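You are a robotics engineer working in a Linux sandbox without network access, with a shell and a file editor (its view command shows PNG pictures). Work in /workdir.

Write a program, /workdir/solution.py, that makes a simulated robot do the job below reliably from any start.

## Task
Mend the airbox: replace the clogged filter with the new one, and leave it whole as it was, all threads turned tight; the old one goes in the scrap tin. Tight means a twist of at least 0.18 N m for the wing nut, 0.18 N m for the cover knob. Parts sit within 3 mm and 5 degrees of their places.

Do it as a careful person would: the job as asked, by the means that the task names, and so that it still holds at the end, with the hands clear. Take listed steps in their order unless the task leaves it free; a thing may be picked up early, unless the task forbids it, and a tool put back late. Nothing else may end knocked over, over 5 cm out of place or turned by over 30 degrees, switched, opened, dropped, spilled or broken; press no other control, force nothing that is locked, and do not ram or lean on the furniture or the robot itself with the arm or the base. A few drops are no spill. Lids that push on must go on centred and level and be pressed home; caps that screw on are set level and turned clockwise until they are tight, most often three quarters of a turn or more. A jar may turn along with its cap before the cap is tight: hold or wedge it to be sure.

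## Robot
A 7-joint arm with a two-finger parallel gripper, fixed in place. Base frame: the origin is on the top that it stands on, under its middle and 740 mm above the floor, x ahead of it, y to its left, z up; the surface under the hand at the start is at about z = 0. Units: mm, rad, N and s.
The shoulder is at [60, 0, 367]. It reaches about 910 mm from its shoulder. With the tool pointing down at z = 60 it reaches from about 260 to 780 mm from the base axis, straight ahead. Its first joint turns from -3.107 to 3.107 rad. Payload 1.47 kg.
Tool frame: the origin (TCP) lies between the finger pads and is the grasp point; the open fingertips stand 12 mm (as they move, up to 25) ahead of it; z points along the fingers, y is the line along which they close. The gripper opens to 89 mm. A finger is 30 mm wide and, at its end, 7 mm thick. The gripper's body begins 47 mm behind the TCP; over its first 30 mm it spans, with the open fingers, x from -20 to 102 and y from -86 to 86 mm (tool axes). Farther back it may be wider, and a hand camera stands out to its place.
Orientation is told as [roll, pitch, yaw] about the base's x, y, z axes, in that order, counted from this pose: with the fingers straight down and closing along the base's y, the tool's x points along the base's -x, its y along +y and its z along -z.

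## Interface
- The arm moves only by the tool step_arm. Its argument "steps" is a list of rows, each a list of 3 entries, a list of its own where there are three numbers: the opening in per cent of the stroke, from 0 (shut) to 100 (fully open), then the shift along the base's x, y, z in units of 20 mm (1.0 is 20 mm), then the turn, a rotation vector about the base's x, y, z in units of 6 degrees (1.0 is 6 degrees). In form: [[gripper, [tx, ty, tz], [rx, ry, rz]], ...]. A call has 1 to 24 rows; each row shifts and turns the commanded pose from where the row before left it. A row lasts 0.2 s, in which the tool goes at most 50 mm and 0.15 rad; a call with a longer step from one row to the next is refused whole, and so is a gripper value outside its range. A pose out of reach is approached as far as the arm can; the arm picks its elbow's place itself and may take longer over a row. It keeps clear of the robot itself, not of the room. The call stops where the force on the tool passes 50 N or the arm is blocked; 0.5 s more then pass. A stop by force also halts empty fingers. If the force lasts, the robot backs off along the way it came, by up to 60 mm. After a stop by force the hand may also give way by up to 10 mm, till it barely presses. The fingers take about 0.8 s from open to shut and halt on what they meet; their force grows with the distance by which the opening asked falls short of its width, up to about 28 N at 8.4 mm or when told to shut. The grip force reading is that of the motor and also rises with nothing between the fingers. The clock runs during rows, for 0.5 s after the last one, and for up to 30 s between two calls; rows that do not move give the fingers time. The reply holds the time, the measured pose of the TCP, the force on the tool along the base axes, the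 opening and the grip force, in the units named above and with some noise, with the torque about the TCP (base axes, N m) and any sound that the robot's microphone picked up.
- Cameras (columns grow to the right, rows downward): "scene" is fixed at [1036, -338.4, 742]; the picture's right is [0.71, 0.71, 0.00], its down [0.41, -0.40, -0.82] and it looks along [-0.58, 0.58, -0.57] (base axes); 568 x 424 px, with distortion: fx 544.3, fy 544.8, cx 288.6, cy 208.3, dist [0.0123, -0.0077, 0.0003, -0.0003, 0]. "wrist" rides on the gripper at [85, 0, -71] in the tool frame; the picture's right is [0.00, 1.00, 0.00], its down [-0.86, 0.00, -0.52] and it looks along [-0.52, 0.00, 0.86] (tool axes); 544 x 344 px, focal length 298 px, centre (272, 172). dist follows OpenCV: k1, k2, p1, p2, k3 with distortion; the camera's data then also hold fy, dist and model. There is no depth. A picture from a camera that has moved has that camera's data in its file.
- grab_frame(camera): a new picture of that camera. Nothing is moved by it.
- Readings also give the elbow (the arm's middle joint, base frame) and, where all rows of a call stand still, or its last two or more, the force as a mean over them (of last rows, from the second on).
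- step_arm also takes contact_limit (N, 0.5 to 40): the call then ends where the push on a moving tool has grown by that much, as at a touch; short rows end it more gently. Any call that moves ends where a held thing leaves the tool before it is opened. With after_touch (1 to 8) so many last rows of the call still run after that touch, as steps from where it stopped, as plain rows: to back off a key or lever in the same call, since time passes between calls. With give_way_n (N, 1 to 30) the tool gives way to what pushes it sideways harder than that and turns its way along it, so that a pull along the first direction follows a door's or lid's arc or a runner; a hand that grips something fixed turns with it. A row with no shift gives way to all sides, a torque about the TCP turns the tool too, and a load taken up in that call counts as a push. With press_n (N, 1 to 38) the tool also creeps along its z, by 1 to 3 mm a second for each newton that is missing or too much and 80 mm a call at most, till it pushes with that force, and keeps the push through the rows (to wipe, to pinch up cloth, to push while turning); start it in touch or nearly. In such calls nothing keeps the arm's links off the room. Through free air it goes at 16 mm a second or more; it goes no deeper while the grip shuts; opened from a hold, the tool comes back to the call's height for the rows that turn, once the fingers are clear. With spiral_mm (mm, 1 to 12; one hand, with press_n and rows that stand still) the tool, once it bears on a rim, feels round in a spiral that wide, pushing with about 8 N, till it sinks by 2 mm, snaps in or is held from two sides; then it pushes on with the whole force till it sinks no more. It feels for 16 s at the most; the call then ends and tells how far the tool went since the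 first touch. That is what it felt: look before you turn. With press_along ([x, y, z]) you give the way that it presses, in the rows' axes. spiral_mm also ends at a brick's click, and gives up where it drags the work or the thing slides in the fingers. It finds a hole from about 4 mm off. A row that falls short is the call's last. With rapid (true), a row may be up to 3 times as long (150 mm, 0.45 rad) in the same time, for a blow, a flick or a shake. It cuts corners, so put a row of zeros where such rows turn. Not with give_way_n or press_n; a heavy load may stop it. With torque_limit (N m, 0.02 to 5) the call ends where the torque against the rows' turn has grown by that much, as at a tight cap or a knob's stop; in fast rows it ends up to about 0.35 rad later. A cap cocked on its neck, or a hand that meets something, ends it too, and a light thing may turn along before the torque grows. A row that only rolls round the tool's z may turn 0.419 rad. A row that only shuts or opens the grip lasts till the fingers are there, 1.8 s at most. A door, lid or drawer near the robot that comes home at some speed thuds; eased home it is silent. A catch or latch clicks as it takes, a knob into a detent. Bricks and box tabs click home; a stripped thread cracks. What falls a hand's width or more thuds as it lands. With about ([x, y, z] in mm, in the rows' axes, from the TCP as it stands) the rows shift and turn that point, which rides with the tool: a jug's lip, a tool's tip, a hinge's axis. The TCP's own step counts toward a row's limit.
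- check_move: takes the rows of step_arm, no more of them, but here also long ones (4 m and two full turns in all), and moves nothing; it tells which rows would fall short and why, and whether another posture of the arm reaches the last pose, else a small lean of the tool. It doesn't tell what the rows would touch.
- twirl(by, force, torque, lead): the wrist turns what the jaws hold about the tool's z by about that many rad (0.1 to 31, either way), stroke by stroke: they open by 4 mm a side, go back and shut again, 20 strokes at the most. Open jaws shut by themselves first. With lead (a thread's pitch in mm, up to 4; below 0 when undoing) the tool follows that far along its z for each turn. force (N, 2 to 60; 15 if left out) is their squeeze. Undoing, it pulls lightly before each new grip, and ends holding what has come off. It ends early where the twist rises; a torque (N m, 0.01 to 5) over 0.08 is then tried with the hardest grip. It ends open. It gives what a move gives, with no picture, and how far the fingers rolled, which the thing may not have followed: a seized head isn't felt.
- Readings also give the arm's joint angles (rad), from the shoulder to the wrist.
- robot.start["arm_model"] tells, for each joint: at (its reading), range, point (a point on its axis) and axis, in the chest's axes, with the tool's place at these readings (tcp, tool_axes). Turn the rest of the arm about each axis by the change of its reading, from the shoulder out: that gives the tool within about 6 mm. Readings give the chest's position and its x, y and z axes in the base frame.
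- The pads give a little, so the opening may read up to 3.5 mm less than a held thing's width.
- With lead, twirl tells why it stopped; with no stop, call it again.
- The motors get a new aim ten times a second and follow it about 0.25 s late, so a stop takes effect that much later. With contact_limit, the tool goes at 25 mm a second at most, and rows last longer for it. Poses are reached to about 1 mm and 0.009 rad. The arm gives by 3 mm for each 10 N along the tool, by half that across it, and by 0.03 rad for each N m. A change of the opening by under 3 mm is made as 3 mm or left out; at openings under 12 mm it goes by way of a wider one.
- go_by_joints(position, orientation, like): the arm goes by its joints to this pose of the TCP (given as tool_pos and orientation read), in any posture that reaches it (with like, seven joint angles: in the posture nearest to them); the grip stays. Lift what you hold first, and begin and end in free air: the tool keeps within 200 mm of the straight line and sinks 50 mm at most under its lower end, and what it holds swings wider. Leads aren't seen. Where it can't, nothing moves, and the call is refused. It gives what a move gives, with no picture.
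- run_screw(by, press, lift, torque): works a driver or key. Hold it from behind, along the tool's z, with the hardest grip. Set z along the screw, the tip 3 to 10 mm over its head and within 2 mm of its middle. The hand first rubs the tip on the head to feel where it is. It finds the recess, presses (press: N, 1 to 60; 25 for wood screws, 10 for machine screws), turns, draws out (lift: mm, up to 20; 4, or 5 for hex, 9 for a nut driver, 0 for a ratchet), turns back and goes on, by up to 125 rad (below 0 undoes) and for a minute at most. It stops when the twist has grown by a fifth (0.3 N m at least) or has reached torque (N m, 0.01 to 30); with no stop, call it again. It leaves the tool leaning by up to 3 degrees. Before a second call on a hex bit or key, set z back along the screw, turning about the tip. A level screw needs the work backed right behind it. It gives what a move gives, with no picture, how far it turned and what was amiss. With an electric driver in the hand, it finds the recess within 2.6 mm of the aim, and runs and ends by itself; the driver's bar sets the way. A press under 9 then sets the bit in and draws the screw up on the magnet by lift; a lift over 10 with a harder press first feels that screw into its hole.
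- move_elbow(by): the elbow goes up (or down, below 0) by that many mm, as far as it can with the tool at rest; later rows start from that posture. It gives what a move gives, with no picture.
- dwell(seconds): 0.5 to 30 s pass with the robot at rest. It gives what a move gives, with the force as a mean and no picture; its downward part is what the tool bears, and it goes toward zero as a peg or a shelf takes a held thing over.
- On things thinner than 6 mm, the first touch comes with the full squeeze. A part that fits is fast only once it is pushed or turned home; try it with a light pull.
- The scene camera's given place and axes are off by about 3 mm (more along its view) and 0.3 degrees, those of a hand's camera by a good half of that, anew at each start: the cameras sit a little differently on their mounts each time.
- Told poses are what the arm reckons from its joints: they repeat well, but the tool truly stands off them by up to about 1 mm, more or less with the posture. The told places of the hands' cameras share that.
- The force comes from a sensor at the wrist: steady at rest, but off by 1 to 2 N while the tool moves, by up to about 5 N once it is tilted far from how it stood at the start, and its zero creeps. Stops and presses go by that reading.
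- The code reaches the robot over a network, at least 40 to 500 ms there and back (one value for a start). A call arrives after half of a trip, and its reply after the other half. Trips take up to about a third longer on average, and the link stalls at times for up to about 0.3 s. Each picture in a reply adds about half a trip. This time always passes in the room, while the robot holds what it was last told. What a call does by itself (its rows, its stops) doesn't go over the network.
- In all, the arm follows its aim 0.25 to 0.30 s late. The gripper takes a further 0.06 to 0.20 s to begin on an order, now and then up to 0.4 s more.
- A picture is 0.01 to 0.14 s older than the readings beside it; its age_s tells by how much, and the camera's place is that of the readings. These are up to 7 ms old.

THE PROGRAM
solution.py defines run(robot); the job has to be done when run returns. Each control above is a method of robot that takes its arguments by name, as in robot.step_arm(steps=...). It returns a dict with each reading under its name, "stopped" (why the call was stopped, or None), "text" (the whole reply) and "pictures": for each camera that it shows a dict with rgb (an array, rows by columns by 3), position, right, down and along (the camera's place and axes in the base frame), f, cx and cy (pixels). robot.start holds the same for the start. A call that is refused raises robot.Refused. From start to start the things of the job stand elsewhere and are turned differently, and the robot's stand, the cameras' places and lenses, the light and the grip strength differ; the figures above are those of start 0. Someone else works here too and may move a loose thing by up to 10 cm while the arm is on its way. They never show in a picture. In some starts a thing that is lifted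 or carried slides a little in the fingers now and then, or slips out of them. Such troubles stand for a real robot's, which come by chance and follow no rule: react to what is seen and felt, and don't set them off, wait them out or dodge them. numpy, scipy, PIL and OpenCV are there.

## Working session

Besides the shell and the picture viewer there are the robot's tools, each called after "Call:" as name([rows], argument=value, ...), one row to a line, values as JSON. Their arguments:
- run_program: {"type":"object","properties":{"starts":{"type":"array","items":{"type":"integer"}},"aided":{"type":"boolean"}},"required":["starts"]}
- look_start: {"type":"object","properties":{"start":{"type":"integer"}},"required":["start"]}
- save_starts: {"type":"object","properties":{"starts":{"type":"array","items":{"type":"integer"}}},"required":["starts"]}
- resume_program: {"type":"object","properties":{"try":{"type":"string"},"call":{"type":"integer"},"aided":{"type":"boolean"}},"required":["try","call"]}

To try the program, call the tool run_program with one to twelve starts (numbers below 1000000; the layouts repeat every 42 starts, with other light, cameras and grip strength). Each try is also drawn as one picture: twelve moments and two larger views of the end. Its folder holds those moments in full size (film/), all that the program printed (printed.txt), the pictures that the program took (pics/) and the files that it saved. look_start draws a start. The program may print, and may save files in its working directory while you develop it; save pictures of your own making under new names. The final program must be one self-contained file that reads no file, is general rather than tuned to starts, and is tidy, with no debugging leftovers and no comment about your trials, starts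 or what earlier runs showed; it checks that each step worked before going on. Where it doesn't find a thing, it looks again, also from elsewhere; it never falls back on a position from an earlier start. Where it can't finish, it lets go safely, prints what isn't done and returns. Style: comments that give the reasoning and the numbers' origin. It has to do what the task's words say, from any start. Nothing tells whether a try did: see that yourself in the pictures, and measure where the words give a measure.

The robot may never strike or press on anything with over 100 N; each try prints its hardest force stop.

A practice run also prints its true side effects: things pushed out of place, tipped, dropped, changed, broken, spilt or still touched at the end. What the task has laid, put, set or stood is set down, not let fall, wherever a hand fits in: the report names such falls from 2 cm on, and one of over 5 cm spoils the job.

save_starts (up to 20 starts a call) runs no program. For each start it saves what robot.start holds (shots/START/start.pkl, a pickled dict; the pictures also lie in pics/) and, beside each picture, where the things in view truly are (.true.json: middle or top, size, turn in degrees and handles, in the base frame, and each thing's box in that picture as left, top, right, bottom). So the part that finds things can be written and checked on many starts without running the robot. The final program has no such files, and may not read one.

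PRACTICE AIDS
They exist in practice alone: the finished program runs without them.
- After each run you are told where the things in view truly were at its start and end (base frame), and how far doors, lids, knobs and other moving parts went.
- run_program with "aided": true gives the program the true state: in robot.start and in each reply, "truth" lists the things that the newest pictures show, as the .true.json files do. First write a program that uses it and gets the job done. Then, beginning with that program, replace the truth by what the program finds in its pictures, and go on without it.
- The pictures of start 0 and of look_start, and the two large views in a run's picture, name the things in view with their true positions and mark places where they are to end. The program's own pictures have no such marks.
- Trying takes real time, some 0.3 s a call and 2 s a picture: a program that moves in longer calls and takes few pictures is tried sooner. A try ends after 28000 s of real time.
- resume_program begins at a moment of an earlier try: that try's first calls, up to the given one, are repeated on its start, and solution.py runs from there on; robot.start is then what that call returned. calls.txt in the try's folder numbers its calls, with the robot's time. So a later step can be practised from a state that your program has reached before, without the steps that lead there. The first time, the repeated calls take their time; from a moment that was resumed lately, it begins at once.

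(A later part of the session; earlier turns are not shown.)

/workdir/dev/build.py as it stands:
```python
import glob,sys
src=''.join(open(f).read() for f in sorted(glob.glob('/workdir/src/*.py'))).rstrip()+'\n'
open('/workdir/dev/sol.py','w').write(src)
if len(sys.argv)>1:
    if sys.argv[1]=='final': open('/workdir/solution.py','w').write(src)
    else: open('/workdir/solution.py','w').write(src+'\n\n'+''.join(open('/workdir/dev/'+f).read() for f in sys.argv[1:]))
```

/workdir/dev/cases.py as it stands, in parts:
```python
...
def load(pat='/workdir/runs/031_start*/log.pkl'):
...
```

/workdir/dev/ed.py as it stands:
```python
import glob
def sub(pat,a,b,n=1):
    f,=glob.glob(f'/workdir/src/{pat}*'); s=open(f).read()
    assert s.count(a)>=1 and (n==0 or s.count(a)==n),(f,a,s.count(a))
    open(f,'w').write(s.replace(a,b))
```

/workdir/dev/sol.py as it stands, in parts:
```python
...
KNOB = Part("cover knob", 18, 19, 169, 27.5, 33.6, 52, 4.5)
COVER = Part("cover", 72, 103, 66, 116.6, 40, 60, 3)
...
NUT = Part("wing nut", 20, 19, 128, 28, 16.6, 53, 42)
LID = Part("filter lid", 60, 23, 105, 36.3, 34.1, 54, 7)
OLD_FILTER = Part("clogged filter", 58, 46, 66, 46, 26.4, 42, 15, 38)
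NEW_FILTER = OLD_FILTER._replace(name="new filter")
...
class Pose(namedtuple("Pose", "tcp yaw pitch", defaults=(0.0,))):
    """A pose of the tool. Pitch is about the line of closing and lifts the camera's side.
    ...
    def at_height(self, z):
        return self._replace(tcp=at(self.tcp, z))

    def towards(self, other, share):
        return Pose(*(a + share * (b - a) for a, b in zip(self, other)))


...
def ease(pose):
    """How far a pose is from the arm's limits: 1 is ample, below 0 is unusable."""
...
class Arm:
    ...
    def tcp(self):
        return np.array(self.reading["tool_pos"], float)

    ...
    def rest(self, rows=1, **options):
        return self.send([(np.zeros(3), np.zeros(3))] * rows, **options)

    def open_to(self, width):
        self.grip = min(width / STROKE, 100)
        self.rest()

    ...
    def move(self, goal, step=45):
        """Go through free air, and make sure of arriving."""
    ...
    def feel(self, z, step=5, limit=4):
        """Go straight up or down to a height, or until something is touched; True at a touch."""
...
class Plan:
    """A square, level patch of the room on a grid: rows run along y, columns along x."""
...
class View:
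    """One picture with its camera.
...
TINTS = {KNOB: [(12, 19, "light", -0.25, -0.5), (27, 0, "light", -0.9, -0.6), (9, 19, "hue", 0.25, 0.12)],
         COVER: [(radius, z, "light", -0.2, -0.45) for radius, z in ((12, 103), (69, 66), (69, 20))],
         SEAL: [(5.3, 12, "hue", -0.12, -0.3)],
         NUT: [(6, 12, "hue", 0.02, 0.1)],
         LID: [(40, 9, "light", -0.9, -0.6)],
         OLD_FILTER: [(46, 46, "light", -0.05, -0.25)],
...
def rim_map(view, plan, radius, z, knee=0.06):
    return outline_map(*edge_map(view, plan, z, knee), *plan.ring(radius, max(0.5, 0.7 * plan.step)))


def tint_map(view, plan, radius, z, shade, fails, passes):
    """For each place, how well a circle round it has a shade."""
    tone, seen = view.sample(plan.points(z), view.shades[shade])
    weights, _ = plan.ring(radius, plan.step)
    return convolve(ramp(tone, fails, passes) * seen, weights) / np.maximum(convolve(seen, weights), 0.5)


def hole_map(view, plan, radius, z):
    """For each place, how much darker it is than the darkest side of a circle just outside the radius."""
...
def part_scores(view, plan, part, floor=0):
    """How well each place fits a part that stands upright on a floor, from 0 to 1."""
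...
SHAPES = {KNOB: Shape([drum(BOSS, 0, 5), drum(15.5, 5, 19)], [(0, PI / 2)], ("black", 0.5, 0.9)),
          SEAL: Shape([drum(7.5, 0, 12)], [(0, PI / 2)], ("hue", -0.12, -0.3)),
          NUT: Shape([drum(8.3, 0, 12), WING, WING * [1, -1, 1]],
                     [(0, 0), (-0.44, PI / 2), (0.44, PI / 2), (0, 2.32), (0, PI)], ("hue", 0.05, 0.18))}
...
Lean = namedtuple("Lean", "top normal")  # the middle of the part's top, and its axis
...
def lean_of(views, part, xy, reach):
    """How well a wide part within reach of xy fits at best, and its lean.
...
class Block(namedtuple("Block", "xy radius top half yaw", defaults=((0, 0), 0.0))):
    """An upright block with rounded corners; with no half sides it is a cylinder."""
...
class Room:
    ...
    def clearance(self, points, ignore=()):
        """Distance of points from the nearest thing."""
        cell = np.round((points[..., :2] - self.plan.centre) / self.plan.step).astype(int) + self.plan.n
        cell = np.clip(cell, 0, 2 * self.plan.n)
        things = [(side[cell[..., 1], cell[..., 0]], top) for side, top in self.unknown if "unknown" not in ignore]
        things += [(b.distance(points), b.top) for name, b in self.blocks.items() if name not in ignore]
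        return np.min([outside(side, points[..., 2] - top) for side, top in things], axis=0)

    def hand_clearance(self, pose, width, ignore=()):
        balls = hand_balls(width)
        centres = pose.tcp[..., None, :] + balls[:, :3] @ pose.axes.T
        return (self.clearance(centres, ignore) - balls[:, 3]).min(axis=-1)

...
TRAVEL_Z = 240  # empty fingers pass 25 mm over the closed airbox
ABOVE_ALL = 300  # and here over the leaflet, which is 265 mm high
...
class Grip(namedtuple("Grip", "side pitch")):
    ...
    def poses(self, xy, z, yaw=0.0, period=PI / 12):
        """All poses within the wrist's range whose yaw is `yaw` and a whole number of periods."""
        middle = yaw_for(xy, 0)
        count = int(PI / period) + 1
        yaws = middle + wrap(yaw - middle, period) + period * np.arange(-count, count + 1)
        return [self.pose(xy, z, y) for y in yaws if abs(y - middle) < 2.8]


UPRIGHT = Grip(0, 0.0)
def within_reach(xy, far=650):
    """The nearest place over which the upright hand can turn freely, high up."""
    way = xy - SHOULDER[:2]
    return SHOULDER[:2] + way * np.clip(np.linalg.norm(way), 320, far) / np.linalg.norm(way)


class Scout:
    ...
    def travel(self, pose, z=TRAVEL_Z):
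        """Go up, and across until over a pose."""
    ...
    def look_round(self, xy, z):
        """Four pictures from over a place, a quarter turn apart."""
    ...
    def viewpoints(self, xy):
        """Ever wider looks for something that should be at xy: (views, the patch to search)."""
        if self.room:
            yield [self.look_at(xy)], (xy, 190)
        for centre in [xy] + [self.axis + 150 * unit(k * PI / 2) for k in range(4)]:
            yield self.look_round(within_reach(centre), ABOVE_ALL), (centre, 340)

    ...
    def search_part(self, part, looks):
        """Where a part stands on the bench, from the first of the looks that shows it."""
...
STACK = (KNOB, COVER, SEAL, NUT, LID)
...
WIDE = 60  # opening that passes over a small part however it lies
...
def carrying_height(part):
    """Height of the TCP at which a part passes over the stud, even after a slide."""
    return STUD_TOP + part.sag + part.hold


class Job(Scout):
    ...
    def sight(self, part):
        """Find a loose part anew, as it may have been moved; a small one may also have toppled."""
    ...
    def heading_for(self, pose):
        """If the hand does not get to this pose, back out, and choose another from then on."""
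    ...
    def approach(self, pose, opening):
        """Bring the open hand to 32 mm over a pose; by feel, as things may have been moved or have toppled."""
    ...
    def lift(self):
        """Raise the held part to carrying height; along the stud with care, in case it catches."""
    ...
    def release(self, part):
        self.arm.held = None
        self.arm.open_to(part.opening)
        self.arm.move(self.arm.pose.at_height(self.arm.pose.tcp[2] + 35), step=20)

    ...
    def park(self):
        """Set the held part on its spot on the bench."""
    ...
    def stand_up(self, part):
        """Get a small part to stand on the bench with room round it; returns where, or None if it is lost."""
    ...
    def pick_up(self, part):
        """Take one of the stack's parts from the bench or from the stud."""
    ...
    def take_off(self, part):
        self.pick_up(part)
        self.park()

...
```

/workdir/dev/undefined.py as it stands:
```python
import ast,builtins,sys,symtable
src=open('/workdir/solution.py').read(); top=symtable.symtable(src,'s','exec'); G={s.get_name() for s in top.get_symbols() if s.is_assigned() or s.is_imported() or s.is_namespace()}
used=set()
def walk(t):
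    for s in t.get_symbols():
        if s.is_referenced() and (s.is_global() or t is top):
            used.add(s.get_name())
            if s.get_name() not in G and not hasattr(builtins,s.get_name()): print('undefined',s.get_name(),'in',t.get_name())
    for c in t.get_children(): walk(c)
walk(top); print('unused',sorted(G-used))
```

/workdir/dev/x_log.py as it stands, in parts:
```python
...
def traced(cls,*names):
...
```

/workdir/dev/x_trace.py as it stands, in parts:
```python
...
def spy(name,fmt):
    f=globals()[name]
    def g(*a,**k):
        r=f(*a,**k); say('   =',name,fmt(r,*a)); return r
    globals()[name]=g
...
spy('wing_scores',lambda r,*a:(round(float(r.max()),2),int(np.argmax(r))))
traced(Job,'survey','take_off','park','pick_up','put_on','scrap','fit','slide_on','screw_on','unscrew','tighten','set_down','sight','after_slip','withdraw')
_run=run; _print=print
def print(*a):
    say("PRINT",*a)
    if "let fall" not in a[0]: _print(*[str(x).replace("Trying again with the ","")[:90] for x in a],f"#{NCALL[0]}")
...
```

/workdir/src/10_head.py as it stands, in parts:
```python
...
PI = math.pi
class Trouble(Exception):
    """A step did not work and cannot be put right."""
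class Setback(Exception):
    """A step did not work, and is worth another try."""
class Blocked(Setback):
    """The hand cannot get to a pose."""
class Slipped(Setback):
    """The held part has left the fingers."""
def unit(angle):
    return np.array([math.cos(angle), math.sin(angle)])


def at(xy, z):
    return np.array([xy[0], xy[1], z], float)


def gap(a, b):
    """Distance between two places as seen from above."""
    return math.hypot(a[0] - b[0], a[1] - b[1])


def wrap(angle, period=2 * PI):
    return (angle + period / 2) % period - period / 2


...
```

```bash
cd /workdir && python3 - <<'E'
import sys; sys.path.insert(0,'dev')
from ed import sub
sub('10','PI = math.pi\n','PI = math.pi\nUP = np.array([0.0, 0.0, 1.0])\n')
sub('12','''NEW_FILTER = OLD_FILTER._replace(name="new filter")
''','''NEW_FILTER = OLD_FILTER._replace(name="new filter")
FILTERS = (OLD_FILTER, NEW_FILTER)
''')
sub('15','''    def at_height(self, z):
        return self._replace(tcp=at(self.tcp, z))
''','''    def at_height(self, z, up=UP):
        return self._replace(tcp=self.tcp + (z - self.tcp @ up) * up)
''')
sub('15','''    def adopt(self):''','''    @property
    def sagging(self):
        """Has a filter swung down in the fingers? It then reads at least 2 mm thinner."""
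        return self.held[0] in FILTERS and self.width < OLD_FILTER.width - 1.2

    def adopt(self):''')
sub('15','''    def feel(self, z, step=5, limit=4):
        """Go straight up or down to a height, or until something is touched; True at a touch."""
        goal = self.pose.at_height(z)
''','''    def feel(self, z, step=5, limit=4, up=UP):
        """Go straight up or down to a height, or until something is touched; True at a touch."""
        goal = self.pose.at_height(z, up)
''')
sub('15','''        if stopped or abs(self.tcp[2] - z) > 1.6:
            self.pose = goal.at_height(self.tcp[2])
''','''        if stopped or abs(self.tcp @ up - z) > 1.6:
            self.pose = goal.at_height(self.tcp @ up, up)
''')
sub('30','''         OLD_FILTER: [(46, 46, "light", -0.05, -0.25)],
         NEW_FILTER: [(46, 46, "hue", -0.1, -0.22), (46, 46, "light", -0.75, -0.45)]}''',
'''         OLD_FILTER: [(46, 46, "hue", -0.02, -0.1), (46, 46, "hue", -0.31, -0.24)],
         NEW_FILTER: [(46, 46, "hue", -0.2, -0.28), (46, 46, "light", -0.75, -0.45)]}''')
sub('40','''        return min(self.hand_clearance(pose, width, ignore), arm, 70 * ease(pose) - 20, 35) - 40 * bars
''','''        over_bench = (pose.tcp + pose.axes @ [102, 0, -47])[2]  # the camera's lowest corner
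        return min(self.hand_clearance(pose, width, ignore), arm, over_bench, 70 * ease(pose) - 20, 35) - 40 * bars
''')
sub('40','''# its two blocks: the wide drum, and the stud with the small parts on it''','''# its two blocks''')
sub('50','''"stud": Block(self.axis, NUT.radius, KNOB.seat + KNOB.height),''','''"stud": Block(self.axis, 5, KNOB.seat + KNOB.height),''')
sub('50','''        """The pose with most room, also for the way down to it; of equals, the least turn from here."""
        def score(pose):
            merit = min(self.room.merit(p, width, ignore) for p in (pose, pose.at_height(TRAVEL_Z)))
            return merit - 2 * abs(pose.yaw - self.arm.pose.yaw)
''','''        """The pose with most room, also for the way to it; of equals, the least turn from here."""
        def score(pose):
            merit = min(self.room.merit(p, width, ignore) for p in (pose, pose.at_height(TRAVEL_Z)))
            hard = bool(pose.pitch) and not easy_way(self.arm.pose, pose, TRAVEL_Z)
            return merit - 2 * abs(pose.yaw - self.arm.pose.yaw) - 50 * hard
''')
sub('15','''class Arm:''','''def easy_way(start, goal, z):
    """Can the arm go straight from over one pose to over another, at a height?"""
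    return all(ease(start.towards(goal, t).at_height(z)) > 0 for t in np.linspace(0, 1, 9))


class Arm:''')
sub('60','''            if all(ease(a.towards(b, t).at_height(top)) > 0 for t in np.linspace(0, 1, 9)):
''','''            if easy_way(a, b, top):
''')
sub('50','''    @staticmethod
    def search_tin(looks):''','''    def search_askew(self, part):
        """How a wide part lies, made sure of by a second look from in front of its top."""
        for views, patch in self.viewpoints(self.room.blocks[part.name].xy):
            xy = self.search_part(part, [(views, patch)])
            score, lean = lean_of(views, part, *patch) if xy is None else (1, Lean(at(xy, part.height), UP))
            if score > LEAN_FOUND / 2:
                views = self.look_round(within_reach(lean.top[:2] + 120 * lean.normal[:2]), ABOVE_ALL)
                score, lean = lean_of(views, part, lean.top[:2], 60)
                if score > LEAN_FOUND:
                    return lean
        return None

    @staticmethod
    def search_tin(looks):''')
sub('50','''once they are marked down
''','''once they are marked down
LEAN_FOUND = 0.18  # the same for a leaning part, whose score is not scaled up; a lid upside down gets 0.11
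''')
# ---- job
sub('60','''        """Find a loose part anew, as it may have been moved; a small one may also have toppled."""
        looks = self.viewpoints(self.room.blocks[part.name].xy)
        if part in SHAPES:
            looks = islice(looks, 0 if part in self.fallen else 1)
        xy = self.search_part(part, looks)
        if xy is None and part in SHAPES:
            xy = self.stand_up(part)
''','''        """Find a loose part anew, as it may have been moved; and set it upright if it has fallen."""
        xy = self.room.blocks[part.name].xy
        xy = None if part in self.fallen else self.search_part(part, islice(self.viewpoints(xy), 1))
        if xy is None:
            self.fallen.add(part)
            xy = self.stand_up(part) if part in SHAPES else self.lay_flat(part)
''')
sub('60','''    def approach(self, pose, opening):
        """Bring the open hand to 32 mm over a pose; by feel, as things may have been moved or have toppled."""
        arm, z = self.arm, pose.tcp[2] + 32
        with self.heading_for(pose):
            self.travel(pose)
            arm.open_to(opening)
            if arm.feel(z):
                raise Blocked("something is in the hand's way")
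            arm.move(pose.at_height(z))
''','''    def approach(self, pose, opening, up=UP):
        """Bring the open hand to 32 mm from a pose; by feel, as things may have been moved or have toppled."""
        arm, near = self.arm, pose._replace(tcp=pose.tcp + 32 * up)
        with self.heading_for(pose):
            self.travel(near, max(TRAVEL_Z, near.tcp[2]))
            arm.open_to(opening)
            if arm.feel(near.tcp[2]):
                raise Blocked("something is in the hand's way")
            arm.move(near)
''')
sub('60','''        # On the airbox a part may sit higher than it should, by as much as the filter's spigot.
        with self.heading_for(pose):
            arm.feel(pose.tcp[2])
            if arm.tcp[2] > pose.tcp[2] + (2 if part in self.loose else 16):
                raise Blocked(f"the fingers do not pass over the {part.name}")
        arm.open_to(0)
        # The pads give up to 3.5 mm, and the seal gives too.
        if not -4 < arm.width - part.width < 2.5:
            self.release(part)
''','''        # On the airbox a part may sit higher than it should, by as much as the filter's spigot.
        self.close_on(part, pose, grip, early=2 if part in self.loose else 16)

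    def close_on(self, part, pose, grip, early, up=UP):
        """Go the last of the way to a part, where the fingers may touch so much early, and grip it."""
        arm = self.arm
        with self.heading_for(pose):
            arm.feel(pose.tcp @ up, up=up)
            if (arm.tcp - pose.tcp) @ up > early:
                self.release(part, up)
                raise Blocked(f"the fingers do not pass over the {part.name}")
        arm.open_to(0)
        # The pads give up to 3.5 mm, and the seal gives too.
        if not -4 < arm.width - part.width < 4:
            self.release(part, up)
''')
sub('60','''        """Raise the held part to carrying height; along the stud with care, in case it catches."""''','''        """Raise the held part to carrying height; with care where it might catch."""''')
sub('60','''        if gap(arm.tcp, self.axis) > 60:
''','''        if gap(arm.tcp, self.axis) > 60 and part not in self.fallen:
''')
sub('60','''    def release(self, part):
        self.arm.held = None
        self.arm.open_to(part.opening)
        self.arm.move(self.arm.pose.at_height(self.arm.pose.tcp[2] + 35), step=20)
''','''    def release(self, part, up=UP):
        arm = self.arm
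        arm.held = None
        arm.open_to(part.opening)
        arm.move(arm.pose._replace(tcp=arm.pose.tcp + 35 * up), step=20)
''')
sub('60','''            if not touched or arm.tcp[2] > rest + early:
''','''            if arm.sagging:
                # It hangs by its edge and would not bear another lift. Pressed down, it swings back level.
                arm.feel(rest, step=1.5, limit=8)
            elif not touched or arm.tcp[2] > rest + early:
''')
sub('60','''        top = np.zeros(3)
        self.fallen.add(part)
''','''        top = np.zeros(3)
''')
sub('60','''    def slide_on(self, pose):''','''    def lay_flat(self, part):
        """Get a wide part to stand on the bench with room round it; returns where, or None if it is lost."""
        for moves in range(4):
            lean = self.search_askew(part)
            if not lean:
                return None
            xy = lean.top[:2]
            self.room.place(part, xy)
            room = self.room.clearance(at(xy, 0), [part.name]) - part.radius
            if lean.normal[2] > 0.9 and lean.top[2] < part.height + 3.5 and (room > 0 or moves):
                return xy
            pose, grip = self.plan_askew(part, lean)
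            self.travel(pose._replace(pitch=0))
            self.approach(pose, part.opening, lean.normal)
            self.close_on(part, pose, grip, early=6, up=lean.normal)
            # Until it is level, its lower edge hangs up to 25 mm deeper.
            self.lift()
            self.travel(pose._replace(pitch=grip.pitch), carrying_height(part) + 25)
            self.park()
        raise Trouble(f"the {part.name} cannot be laid flat")

    def plan_askew(self, part, lean):
        """The best of the usual grips, tilted along with a leaning part, that keep the jaws level: pose and grip."""
        azimuth = math.atan2(lean.normal[1], lean.normal[0])
        tilt = Rotation.from_rotvec(math.acos(lean.normal[2]) * at(unit(azimuth + PI / 2), 0))
        ignore, plans = [part.name] + ["airbox"] * (gap(lean.top, self.axis) < 80), []
        for grip in WALL_GRIPS if part in FILTERS else [UPRIGHT]:
            for level in grip.poses(lean.top[:2], lean.top[2] + part.hold - part.height, azimuth):
                roll, pitch, yaw = (tilt * level.turn).as_euler("xyz")
                pose = Pose(lean.top + tilt.apply(level.tcp - lean.top), level.yaw + wrap(yaw - level.yaw), pitch)
                if abs(roll) < 0.08:
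                    high = pose.at_height(carrying_height(part))
                    way = [pose, pose._replace(tcp=pose.tcp + 32 * lean.normal), high, high._replace(pitch=grip.pitch)]
                    plans.append((self.room.merit_along(way, part.opening, ignore) - abs(pitch), pose, grip))
        return max(plans, key=lambda plan: plan[0])[1:]

    def slide_on(self, pose):''')
sub('60','''            # Room from known things comes first; unknown ones may well be lower than they are taken to be.
            known, unknown = (min(room.merit(p, WIDE, ignore + more) for p in way) for more in (["unknown"], []))
''','''            merit = room.merit_along(way, WIDE, ignore)
''')
sub('60','''plans.append((min(known, 5) + min(unknown, 0) / 20 + after[2] - abs(pitch) / 2, pose, goal, after))''','''plans.append((merit + after[2] - abs(pitch) / 2, pose, goal, after))''')
sub('40','''    def place(self, part, xy):''','''    def merit_along(self, way, width, ignore):
        """The merit of the worst of some poses in a tight place, where 5 mm of room will do.

        Known things come first; unknown ones may well be lower than they are taken to be.
        """
        known, unknown = (min(self.merit(pose, width, ignore + more) for pose in way) for more in (["unknown"], []))
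        return min(known, 5) + min(unknown, 0) / 20

    def place(self, part, xy):''')
sub('60','''        width = arm.width
        self.lift()
        # A filter that has swung down in the fingers reads about 2.5 mm thinner, and would not go on straight.
        if arm.width < width - 1.8:
            raise Setback(f"the {part.name} has slid in the fingers")
        self.travel(pose, arm.pose.tcp[2])
''','''        self.lift()
        if not arm.sagging:
            self.carry(pose)
        if arm.sagging:
            raise Setback(f"the {part.name} has slid in the fingers, and would not go on straight")
''')
sub('60','''    def take_off(self, part):
        self.pick_up(part)
        self.park()
''','''    def take_off(self, part):
        if part in self.loose:
            self.sight(part)
        else:
            self.pick_up(part)
            self.park()
''')
sub('60','''        """What slips out over the stud falls onto it; elsewhere it has to be looked for."""''','''        """A small part that slips out over the stud falls onto it; all else has to be looked for."""''')
sub('60','''        if gap(place, self.axis) < (50 if part.radius == OLD_FILTER.radius else 10):
''','''        if part in SHAPES and gap(place, self.axis) < 10:
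''')
sub('60','{*STACK, OLD_FILTER, NEW_FILTER}','{*STACK, *FILTERS}',2)
E
cat > dev/x_drop5.py <<'E'
# ======== development: the whole job, with wide parts let fall near the airbox
import random
_carry=Job.carry; DONE={}
RANGE={COVER:(2,20),LID:(2,45),OLD_FILTER:(20,130),NEW_FILTER:(10,130)}
def carry(self,pose):
    arm=self.arm; part,grip=arm.held; names=[f.name for f in traceback.extract_stack()]
    first=('slide_on' in names) if part is not OLD_FILTER else ('scrap' in names and 'lay_flat' not in names)
    if part in RANGE and first and part not in DONE:
        DONE[part]=1; random.seed(int(self.axis.sum()*1e5)+len(part.name)); r=random.uniform(*RANGE[part]); self.lift()
        if part is OLD_FILTER: near,far=arm.pose,pose
        else: near,far=pose,arm.pose
        way=at((far.tcp-near.tcp)[:2]/gap(far.tcp,near.tcp),0)
        _carry(self,near._replace(tcp=near.tcp+r*way)); arm.held=None; arm.open_to(part.opening+10); arm.rest(5)
        raise Slipped(f'let fall at {r:.0f}')
    _carry(self,pose)
Job.carry=carry
E
python3 - <<'E'
s=open('/workdir/dev/x_trace.py').read()
s=s.replace("traced(Job,'survey',","spy('lean_of',lambda r,v,P,*a:(P.name,round(float(r[0]),2),r[1].top.round().tolist(),r[1].normal.round(2).tolist()))\ntraced(Job,'lay_flat','stand_up','close_on','survey',")
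open('/workdir/dev/x_trace.py','w').write(s)
E
python3 dev/build.py x_log.py x_trace.py x_drop5.py && python3 dev/undefined.py; cat dev/summ.py; cat dev/t_room.py | head -30
```

```text
unused ['STK']
import sys,re,glob
# summ.py run : per start, what slide_on / screw_on did
for f in sorted(glob.glob(f'/workdir/runs/{int(sys.argv[1]):03d}_start*/log.txt'),key=lambda f:int(re.search(r'start(\d+)',f)[1])):
    T=open(f).read(); out=[]
    for m in re.finditer(r'^> (put_on|fit) (.*?) #\d+\n(.*?)(?=^> |\Z)',T,re.S|re.M):
        b=m[3]; sp=len(re.findall('spiral=',b)); s=f"{m[2].split()[-1]}"+('*'*sp)
        if 'screw_on' in b:
            b=b[b.index('screw_on'):]; turns=-sum(float(x) for x in re.findall(r' g0 d\S+ r\[\S+,(-[\d.]+)\]',b))/6.283
            t=b[b.rindex('tighten'):] if 'tighten' in b else ''; tq=[float(x) for x in re.findall(r'r\[0.0,0.0,-0.05\].*? T:\[[^,]*,[^,]*,([^]]*)\]',t)]
            z=re.findall(r'r\[0.0,0.0,-0.05\].*? p:\[[^,]*,[^,]*,([^]]*)\]',t)
            s+=f"({turns:.1f}t {b.count('tighten')}x z{z[-1] if z else ''} {tq[-2:]})"
        out.append(s)
    sc=[float(x) for x in re.findall(r"= part_scores \('[a-z ]*', ([\d.]+)",T[T.find('> take_off'):])]
    print(re.search(r'start(\d+)',f)[1],*out,'low',sorted(sc)[:2])
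import pickle,sys,glob,re,time,cv2,numpy as np
import sol; from sol import *
import os
def rooms():
    if os.path.exists('/tmp/rooms.pkl'): D=pickle.load(open('/tmp/rooms.pkl','rb'))
    else:
        D={}
        for f in sorted(glob.glob('/workdir/runs/0[2-9]*_start*/log.pkl'),reverse=True):
            s=int(re.search(r'start(\d+)',f)[1])%42
            if s in D or int(f.split('/')[3][:3])<24: continue
            try:
                L=pickle.load(open(f,'rb'))
                hi=[e for e in L if 'survey/look_round' in e['tag'] and e['tcp'][2]>350][-4:]; e=[e for e in L if e.get('axis') is not None][-1]
                tr={x['name']:x for k in L[:12] for x in k['truth']}; tr['air scrap'],tr['new filter'],hi[3]
                D[s]=(hi,e['mount'],e['wood'],e['axis'],tr)
            except Exception as ex: pass
        pickle.dump(D,open('/tmp/rooms.pkl','wb'))
    for s,(hi,mount,wood,axis,tr) in sorted(D.items()):
        views=[View(e['pic'],mount,(e['tcp'],e['axes'],e['width']),wood) for e in hi]; t=tr['air scrap']
        yield s,Room(axis,views,{'airbox':Block(axis,78,169),'stud':Block(axis,20,188),'tin':Block(np.array(t['top'][:2]),0,28,(75,75),np.radians(t['yaw'])),'new filter':Block(np.array(tr['new filter']['centre'][:2]),58,46)})
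def draw(room,extra=()):
    P=room.plan.points(0); im=np.full(P.shape[:2]+(3,),200,np.uint8)
    im[room.unknown[0][0]<0]=130; im[room.unknown[1][0]<0]=70
    for n,b in room.blocks.items(): im[b.distance(P)<2]={'cover knob':(0,0,0),'seal':(0,0,255),'wing nut':(0,200,255),'airbox':(255,0,0),'new filter':(0,120,255),'cover':(120,0,120)}.get(n,(60,120,60))
    px=lambda p:tuple(np.round((p[:2]-room.plan.centre)/4+room.plan.n).astype(int).tolist())
    for a,b in extra: cv2.line(im,px(a),px(b),(255,0,255),2)
    return im[::-1].copy()
```

```bash
cd /workdir/dev; cat > t_reg.py <<'E'
import pickle,glob,numpy as np,sol
from sol import *
from multiprocessing import Pool
cv2.setNumThreads(1)
P={'new filter':NEW_FILTER,'clogged filter':OLD_FILTER,'airbox cover':COVER}
def job(f):
    L=pickle.load(open(f,'rb')); out=[]; sv=[]
    for e in L:
        if e['cam']!='wrist' or 'mount' not in e: continue
        for t in e['truth']:
            if t['name'] in P and t['centre'][2]<55 and t['tilt']==0:
                p=P[t['name']]; v=View(e['pic'],L[-1]['mount'],(e['tcp'],e['axes'],e['width']),L[-1]['wood']); d=gap(t['centre'],e['tcp'])
                pl=Plan(t['centre'],p.radius+30,1.5); fl=t['centre'][2]-p.height/2
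                if 'survey' in e['tag'] and e['tcp'][2]>350 and p is NEW_FILTER: sv.append(part_scores(v,pl,p,fl).max())
                elif d<70 and ('look_at' in e['tag'] or 'grasp' in e['tag']):
                    out.append((p.name+(' grasp' if 'grasp' in e['tag'] else ' look'),part_scores(v,pl,p,fl).max()))
                    if p in FILTERS: out.append((p.name+' as other',part_scores(v,pl,FILTERS[p is OLD_FILTER],fl).max()))
    return out+[('survey',max(sv))]
R=sum(Pool(2).map(job,sorted(glob.glob('/workdir/runs/03[467]_start*/log.pkl'))),[])
for k in sorted({r[0] for r in R}): a=[r[1] for r in R if r[0]==k]; print(k,len(a),np.percentile(a,[0,5,50,100]).round(2))
E
export OMP_NUM_THREADS=1 OPENBLAS_NUM_THREADS=1; timeout 550 python3 t_reg.py
```

```text
clogged filter as other 28 [0. 0. 0. 0.]
clogged filter look 28 [1. 1. 1. 1.]
cover grasp 38 [0.44 0.6  0.75 1.  ]
cover look 33 [0.4  0.43 0.57 1.  ]
new filter as other 70 [0.01 0.02 0.05 0.89]
new filter grasp 40 [0.49 0.77 1.   1.  ]
new filter look 30 [1. 1. 1. 1.]
survey 36 [1. 1. 1. 1.]
```

```bash
cd /workdir/dev; cat > t_reg2.py <<'E'
import pickle,glob,numpy as np,sol
from sol import *
from multiprocessing import Pool
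cv2.setNumThreads(1)
def job(f):
    L=pickle.load(open(f,'rb')); out=[]
    for i,e in enumerate(L):
        if e['cam']!='wrist' or 'mount' not in e: continue
        for t in e['truth']:
            d=gap(t.get('centre',(0,0)),e['tcp'])
            if t['name']=='airbox cover' and t['centre'][2]<55 and t['tilt']==0 and d<70 and 'look_at' in e['tag']:
                v=View(e['pic'],L[-1]['mount'],(e['tcp'],e['axes'],e['width']),L[-1]['wood']); r=[]
                for st in (1.5,1):
                    pl=Plan(t['centre'],100,st); S=part_scores(v,pl,COVER); k=np.unravel_index(S.argmax(),S.shape); r.append(S.max())
                    r+=[rim_map(v,pl,3.5,103)[k],hole_map(v,pl,3.5,103)[k],rim_map(v,pl,19.7,103)[k]]+[tint_map(v,pl,*x)[k] for x in TINTS[COVER]]
                out.append(r)
            if t['name']=='new filter' and t['centre'][2]<55 and d<70:
                v=View(e['pic'],L[-1]['mount'],(e['tcp'],e['axes'],e['width']),L[-1]['wood']); s=part_scores(v,Plan(t['centre'],90,1.5),OLD_FILTER).max()
                if s>0.3: print(f,i,e['tag'],t,s)
    return out
R=np.array(sum(Pool(2).map(job,sorted(glob.glob('/workdir/runs/03[467]_start*/log.pkl'))),[]))
print(np.percentile(R,[0,10,50,100],axis=0).round(2))
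E
export OMP_NUM_THREADS=1 OPENBLAS_NUM_THREADS=1; timeout 550 python3 t_reg2.py
```

```text
/workdir/runs/037_start87/log.pkl 16 fit/pick_up_filter/grasp {'name': 'new filter', 'centre': [325.0, 261.0, 23.0], 'size': [116.0, 116.0, 46.0], 'yaw': -137.0, 'tilt': 0, 'foot_top_z': [0.0, 46.0]} 0.5828757
/workdir/runs/036_start56/log.pkl 20 fit/pick_up_filter/grasp {'name': 'new filter', 'centre': [596.0, 117.0, 23.0], 'size': [116.0, 116.0, 46.0], 'yaw': 165.0, 'tilt': 0, 'foot_top_z': [0.0, 46.0]} 0.8921846
/workdir/runs/036_start65/log.pkl 16 fit/pick_up_filter/grasp {'name': 'new filter', 'centre': [346.0, 84.0, 23.0], 'size': [116.0, 116.0, 46.0], 'yaw': 39.0, 'tilt': 0, 'foot_top_z': [0.0, 46.0]} 0.7219168
[[0.4  0.57 0.69 0.35 1.   0.89 0.84 0.49 0.61 0.68 0.4  1.   0.89 0.87]
 [0.43 0.64 0.83 0.37 1.   0.93 0.94 0.57 0.66 0.76 0.44 1.   0.93 0.94]
 [0.53 0.77 1.08 0.44 1.   0.97 0.99 0.7  0.76 1.09 0.51 1.   0.97 0.99]
 [1.   0.89 1.65 0.65 1.   1.   1.   1.   0.88 1.49 0.69 1.   1.   1.  ]]
```

```bash
cd /workdir && python3 - <<'E'
import sys; sys.path.insert(0,'dev')
from ed import sub
sub('30','NEW_FILTER: [(46, 46, "hue", -0.2, -0.28)','NEW_FILTER: [(46, 46, "hue", -0.13, -0.24)')
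sub('50','plan = Plan(*patch, 1 if part.radius < 50 else 1.5)','plan = Plan(*patch, 1.5 if part in FILTERS else 1)')
E
python3 dev/build.py x_log.py x_trace.py x_drop5.py; cd dev; export OMP_NUM_THREADS=1 OPENBLAS_NUM_THREADS=1; timeout 550 python3 t_reg.py
```

```text
clogged filter as other 28 [0.  0.  0.  0.3]
clogged filter look 28 [1. 1. 1. 1.]
cover grasp 38 [0.44 0.6  0.75 1.  ]
cover look 33 [0.4  0.43 0.57 1.  ]
new filter as other 70 [0.01 0.02 0.05 0.89]
new filter grasp 40 [0.78 1.   1.   1.  ]
new filter look 30 [1. 1. 1. 1.]
survey 36 [1. 1. 1. 1.]
```

Call:
run_program(starts=[0,1,2,3,4,5,6,7,8,9,10,11], aided=true)

```text
start 0: the program ran to its end; ended at 1677 s after 983 calls; force stops 0; side effects: air element was dropped, not set down; air lid was dropped, not set down; air clogged was dropped, not set down; picture: runs/041_start0/film.png
truly, at the start (base frame, mm): new filter middle [274.0, 178.0, 23.0], turned -163.0 degrees; airbox cover middle [480.0, 240.0, 117.0], turned 0.0 degrees; cover knob middle [480.0, 240.0, 178.0], turned 0.0 degrees; air scrap top [676.0, 208.0, 4.0], turned -16.0 degrees
truly, at the end (base frame, mm): airbox cover middle [480.0, 239.0, 117.0], turned -26.0 degrees; cover knob middle [480.0, 240.0, 178.0], turned 172.0 degrees; clogged filter middle [685.0, 209.0, 27.0], turned -74.0 degrees; air scrap top [676.0, 208.0, 4.0], turned -16.0 degrees; scrap tin middle [676.0, 208.0, 14.0], turned -16.0 degrees; leaflet middle [686.0, 446.0, 133.0], turned -5.0 degrees
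cover: it slipped out of the fingers. #98
cover: the cover was not found. #207
The airbox is mended, and the clogged filter is in the tin. #981

start 1: the program ran to its end; ended at 1390 s after 1053 calls; force stops 0; side effects: air clogged was dropped, not set down; picture: runs/041_start1/film.png
truly, at the start (base frame, mm): new filter middle [144.0, -488.0, 23.0], turned 30.0 degrees; airbox cover middle [290.0, -630.0, 117.0], turned -90.0 degrees; cover knob middle [290.0, -630.0, 178.0], turned -90.0 degrees; air scrap top [200.0, -789.0, 4.0], turned -122.0 degrees
truly, at the end (base frame, mm): new filter middle [144.0, -488.0, 23.0], turned 30.0 degrees; filter lid middle [-11.0, -502.0, 12.0], turned -45.0 degrees; stud seal middle [80.0, -690.0, 6.0], turned -91.0 degrees; airbox cover middle [301.0, -430.0, 51.0], turned -107.0 degrees; wing nut middle [158.0, -631.0, 10.0], turned 92.0 degrees; cover knob middle [108.0, -637.0, 10.0], turned 134.0 degrees; clogged filter middle [203.0, -809.0, 27.0], turned -139.0 degrees; air scrap top [198.0, -792.0, 4.0], turned -122.0 degrees; scrap tin middle [198.0, -792.0, 14.0], turned -122.0 degrees; rocker arm middle [98.0, -930.0, 7.0], turned -102.0 degrees; leaflet middle [525.0, -657.0, 133.0], turned -82.0 degrees
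wing nut: it slipped out of the fingers. #227
clogged filter: the arm cannot reach a pose that it needs. #405
clogged filter: the arm cannot reach a pose that it needs. #514
clogged filter: the arm cannot reach a pose that it needs. #621
clogged filter: the arm cannot reach a pose that it needs. #725
clogged filter: the arm cannot reach a pose that it needs. #832
clogged filter: the arm cannot reach a pose that it needs. #938
Giving up: the arm cannot reach a pose that it needs. Not done: put the clogged filter in  #1044

start 2: the program ran to its end; ended at 991 s after 651 calls; force stops 0; side effects: air clogged was dropped, not set down; picture: runs/041_start2/film.png
truly, at the start (base frame, mm): new filter middle [304.0, 142.0, 23.0], turned 132.0 degrees; airbox cover middle [480.0, 240.0, 117.0], turned 0.0 degrees; cover knob middle [480.0, 240.0, 178.0], turned 0.0 degrees; air scrap top [688.0, 250.0, 4.0], turned 11.0 degrees
truly, at the end (base frame, mm): new filter middle [304.0, 142.0, 23.0], turned 132.0 degrees; filter lid middle [440.0, -62.0, 12.0], turned -90.0 degrees; stud seal middle [300.0, 309.0, 6.0], turned -60.0 degrees; airbox cover middle [580.0, 30.0, 51.0], turned 0.0 degrees; wing nut middle [198.0, 369.0, 10.0], turned -180.0 degrees; cover knob middle [449.0, 69.0, 10.0], turned 90.0 degrees; clogged filter middle [520.0, 276.0, 127.0], turned -54.0 degrees; air scrap top [688.0, 250.0, 4.0], turned 11.0 degrees; leaflet middle [523.0, 471.0, 133.0], turned -5.0 degrees; scrap tin middle [688.0, 250.0, 14.0], turned 11.0 degrees
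cover: it slipped out of the fingers. #99
cover: the cover was not found. #208
clogged filter: the arm cannot reach a pose that it needs. #431
clogged filter: the arm cannot reach a pose that it needs. #466
clogged filter: the arm cannot reach a pose that it needs. #502
clogged filter: the arm cannot reach a pose that it needs. #537
clogged filter: the arm cannot reach a pose that it needs. #572
clogged filter: the arm cannot reach a pose that it needs. #607
Giving up: the arm cannot reach a pose that it needs. Not done: put the clogged filter in  #642

start 3: the program ran to its end; ended at 1535 s after 893 calls; force stops 0; side effects: none; picture: runs/041_start3/film.png
truly, at the start (base frame, mm): new filter middle [325.0, 261.0, 23.0], turned -137.0 degrees; airbox cover middle [480.0, 290.0, 117.0], turned 0.0 degrees; cover knob middle [480.0, 290.0, 178.0], turned 0.0 degrees; air scrap top [715.0, 303.0, 4.0], turned -8.0 degrees
truly, at the end (base frame, mm): airbox cover middle [481.0, 290.0, 117.0], turned -12.0 degrees; cover knob middle [480.0, 290.0, 178.0], turned 110.0 degrees; clogged filter middle [719.0, 304.0, 27.0], turned 119.0 degrees; air scrap top [715.0, 303.0, 4.0], turned -8.0 degrees; leaflet middle [649.0, 538.0, 133.0], turned -4.0 degrees; scrap tin middle [715.0, 303.0, 14.0], turned -8.0 degrees
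new filter: something is in the hand's way. #414
new filter: the arm cannot reach a pose that it needs. #450
The airbox is mended, and the clogged filter is in the tin. #892

start 4: the program ran to its end; ended at 2066 s after 1184 calls; force stops 0; side effects: none; picture: runs/041_start4/film.png
truly, at the start (base frame, mm): new filter middle [250.0, 249.0, 23.0], turned 149.0 degrees; airbox cover middle [430.0, 240.0, 117.0], turned 0.0 degrees; cover knob middle [430.0, 240.0, 178.0], turned 0.0 degrees; air scrap top [637.0, 239.0, 4.0], turned -22.0 degrees
truly, at the end (base frame, mm): airbox cover middle [431.0, 240.0, 117.0], turned -22.0 degrees; cover knob middle [430.0, 240.0, 178.0], turned -150.0 degrees; clogged filter middle [641.0, 243.0, 27.0], turned 45.0 degrees; air scrap top [637.0, 239.0, 4.0], turned -22.0 degrees; leaflet middle [452.0, 472.0, 133.0], turned 1.0 degrees; scrap tin middle [637.0, 239.0, 14.0], turned -22.0 degrees
new filter: the new filter has been moved. #496
filter lid: the filter lid was missed. #745
filter lid: the filter lid was missed. #774
The airbox is mended, and the clogged filter is in the tin. #1183

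start 5: the program ran to its end; ended at 1932 s after 1094 calls; force stops 0; side effects: air clogged was dropped, not set down; air element was dropped, not set down; picture: runs/041_start5/film.png
truly, at the start (base frame, mm): new filter middle [275.0, 377.0, 23.0], turned -6.0 degrees; airbox cover middle [430.0, 290.0, 117.0], turned 0.0 degrees; cover knob middle [430.0, 290.0, 178.0], turned 0.0 degrees; air scrap top [530.0, 159.0, 4.0], turned 16.0 degrees; scrap tin middle [530.0, 159.0, 14.0], turned 16.0 degrees
truly, at the end (base frame, mm): airbox cover middle [431.0, 290.0, 117.0], turned 0.0 degrees; cover knob middle [430.0, 290.0, 178.0], turned -92.0 degrees; clogged filter middle [546.0, 161.0, 27.0], turned 76.0 degrees; air scrap top [538.0, 157.0, 4.0], turned 16.0 degrees; scrap tin middle [538.0, 157.0, 14.0], turned 16.0 degrees; leaflet middle [590.0, 570.0, 133.0], turned 2.0 degrees
new filter: it slipped out of the fingers. #434
filter lid: the filter lid was missed. #605
The airbox is mended, and the clogged filter is in the tin. #1092

start 6: the program ran to its end; ended at 1174 s after 663 calls; force stops 0; side effects: none; picture: runs/041_start6/film.png
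truly, at the start (base frame, mm): new filter middle [219.0, -344.0, 23.0], turned 175.0 degrees; airbox cover middle [290.0, -530.0, 117.0], turned -90.0 degrees; cover knob middle [290.0, -530.0, 178.0], turned -90.0 degrees; air scrap top [282.0, -784.0, 4.0], turned -68.0 degrees; vent plug middle [258.0, -95.0, 9.0], turned -90.0 degrees; gear cover middle [345.0, 0.0, 23.0], turned -90.0 degrees; oil seal middle [258.0, -40.0, 4.0], turned -90.0 degrees
truly, at the end (base frame, mm): 
cover: it slipped out of the fingers. #99
cover: the cover was not found. #223
clogged filter: something is in the hand's way. #433
clogged filter: something is in the hand's way. #468
clogged filter: something is in the hand's way. #502
clogged filter: something is in the hand's way. #539
clogged filter: something is in the hand's way. #572
clogged filter: something is in the hand's way. #605
Giving up: the arm cannot reach a pose that it needs. Not done: put the clogged filter in  #652

start 7: the program ran to its end; ended at 846 s after 529 calls; force stops 0; side effects: air clogged was dropped, not set down; picture: runs/041_start7/film.png
truly, at the start (base frame, mm): new filter middle [59.0, 394.0, 23.0], turned 141.0 degrees; airbox cover middle [170.0, 509.0, 117.0], turned 45.0 degrees; cover knob middle [170.0, 509.0, 178.0], turned 45.0 degrees; air scrap top [367.0, 640.0, 4.0], turned 36.0 degrees
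truly, at the end (base frame, mm): new filter middle [59.0, 394.0, 23.0], turned 141.0 degrees; filter lid middle [441.0, 380.0, 12.0], turned -120.0 degrees; stud seal middle [461.0, 509.0, 6.0], turned 12.0 degrees; airbox cover middle [281.0, 329.0, 51.0], turned 30.0 degrees; wing nut middle [-40.0, 389.0, 10.0], turned -165.0 degrees; cover knob middle [391.0, 489.0, 10.0], turned -164.0 degrees; clogged filter middle [209.0, 541.0, 126.0], turned 103.0 degrees; air scrap top [367.0, 640.0, 4.0], turned 36.0 degrees; leaflet middle [49.0, 715.0, 133.0], turned 44.0 degrees; scrap tin middle [367.0, 640.0, 14.0], turned 36.0 degrees; rocker arm middle [518.0, 585.0, 7.0], turned 33.0 degrees
clogged filter: something is in the hand's way. #307
clogged filter: the arm cannot reach a pose that it needs. #344
clogged filter: the arm cannot reach a pose that it needs. #381
clogged filter: the arm cannot reach a pose that it needs. #416
clogged filter: the arm cannot reach a pose that it needs. #451
clogged filter: the arm cannot reach a pose that it needs. #486
Giving up: the arm cannot reach a pose that it needs. Not done: put the clogged filter in  #521

start 8: the program ran to its end; ended at 531 s after 345 calls; force stops 0; side effects: air clogged was dropped, not set down; picture: runs/041_start8/film.png
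truly, at the start (base frame, mm): new filter middle [306.0, 186.0, 23.0], turned 4.0 degrees; airbox cover middle [480.0, 240.0, 117.0], turned 0.0 degrees; cover knob middle [480.0, 240.0, 178.0], turned 0.0 degrees; air scrap top [653.0, 231.0, 4.0], turned -9.0 degrees
truly, at the end (base frame, mm): new filter middle [306.0, 186.0, 23.0], turned 4.0 degrees; filter lid middle [580.0, -20.0, 12.0], turned 0.0 degrees; stud seal middle [680.0, 69.0, 6.0], turned 13.0 degrees; airbox cover middle [420.0, 40.0, 51.0], turned 0.0 degrees; wing nut middle [691.0, 0.0, 10.0], turned 130.0 degrees; cover knob middle [610.0, 90.0, 10.0], turned 151.0 degrees; clogged filter middle [670.0, 266.0, 42.0], turned 0.0 degrees; air scrap top [654.0, 231.0, 4.0], turned -9.0 degrees; scrap tin middle [654.0, 231.0, 14.0], turned -9.0 degrees; leaflet middle [545.0, 445.0, 133.0], turned 4.0 degrees; rocker arm middle [780.0, 48.0, 7.0], turned -12.0 degrees
Giving up: the scrap tin was not found. Not done: put the clogged filter in the tin, fit t #344

start 9: the program ran to its end; ended at 1701 s after 1043 calls; force stops 0; side effects: air clogged was dropped, not set down; air cover was dropped, not set down; air element was dropped, not set down; picture: runs/041_start9/film.png
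truly, at the start (base frame, mm): new filter middle [262.0, 260.0, 23.0], turned -122.0 degrees; airbox cover middle [430.0, 290.0, 117.0], turned 0.0 degrees; cover knob middle [430.0, 290.0, 178.0], turned 0.0 degrees; air scrap top [664.0, 269.0, 4.0], turned -37.0 degrees
truly, at the end (base frame, mm): airbox cover middle [430.0, 290.0, 117.0], turned 10.0 degrees; cover knob middle [430.0, 290.0, 178.0], turned 105.0 degrees; clogged filter middle [668.0, 274.0, 27.0], turned 22.0 degrees; air scrap top [664.0, 269.0, 4.0], turned -37.0 degrees; leaflet middle [513.0, 571.0, 133.0], turned -2.0 degrees; scrap tin middle [664.0, 269.0, 14.0], turned -37.0 degrees
new filter: the new filter has been moved. #467
filter lid: the filter lid was not found. #673
The airbox is mended, and the clogged filter is in the tin. #1042

start 10: the program ran to its end; ended at 1566 s after 851 calls; force stops 0; side effects: air clogged was dropped, not set down; picture: runs/041_start10/film.png
truly, at the start (base frame, mm): new filter middle [28.0, 355.0, 23.0], turned -115.0 degrees; airbox cover middle [99.0, 509.0, 117.0], turned 45.0 degrees; cover knob middle [99.0, 509.0, 178.0], turned 45.0 degrees; air scrap top [277.0, 637.0, 4.0], turned 44.0 degrees; leaflet middle [44.0, 808.0, 133.0], turned 47.0 degrees
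truly, at the end (base frame, mm): airbox cover middle [100.0, 510.0, 117.0], turned 44.0 degrees; cover knob middle [99.0, 509.0, 178.0], turned -111.0 degrees; clogged filter middle [284.0, 642.0, 27.0], turned 48.0 degrees; air scrap top [279.0, 639.0, 4.0], turned 43.0 degrees; scrap tin middle [279.0, 639.0, 14.0], turned 43.0 degrees; leaflet middle [44.0, 808.0, 133.0], turned 47.0 degrees
The airbox is mended, and the clogged filter is in the tin. #850

start 11: the program ran to its end; ended at 1778 s after 947 calls; force stops 0; side effects: none; picture: runs/041_start11/film.png
truly, at the start (base frame, mm): new filter middle [198.0, 247.0, 23.0], turned 12.0 degrees; airbox cover middle [380.0, 240.0, 117.0], turned 0.0 degrees; cover knob middle [380.0, 240.0, 178.0], turned 0.0 degrees; air scrap top [600.0, 207.0, 4.0], turned 17.0 degrees
truly, at the end (base frame, mm): new filter middle [379.0, 239.0, 89.0], turned -13.0 degrees; filter lid middle [370.0, 234.0, 160.0], turned -39.0 degrees; stud seal middle [227.0, 462.0, 6.0], turned 68.0 degrees; airbox cover middle [341.0, 30.0, 51.0], turned -15.0 degrees; wing nut middle [271.0, 433.0, 10.0], turned 147.0 degrees; cover knob middle [460.0, 71.0, 10.0], turned 136.0 degrees; clogged filter middle [607.0, 209.0, 27.0], turned 168.0 degrees; air scrap top [601.0, 207.0, 4.0], turned 16.0 degrees; scrap tin middle [601.0, 207.0, 14.0], turned 16.0 degrees; leaflet middle [589.0, 491.0, 133.0], turned -5.0 degrees
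seal: it slipped out of the fingers. #126
wing nut: it slipped out of the fingers. #306
clogged filter: the clogged filter has been moved. #452
filter lid: it slipped out of the fingers. #630
filter lid: the filter lid was missed. #763
filter lid: the filter lid was not found. #916
filter lid: the fingers do not pass over the filter lid. #927
filter lid: the fingers do not pass over the filter lid. #935
filter lid: something is in the hand's way. #939
Giving up: something is in the hand's way. Not done: put on the filter lid, put on the win #943
```

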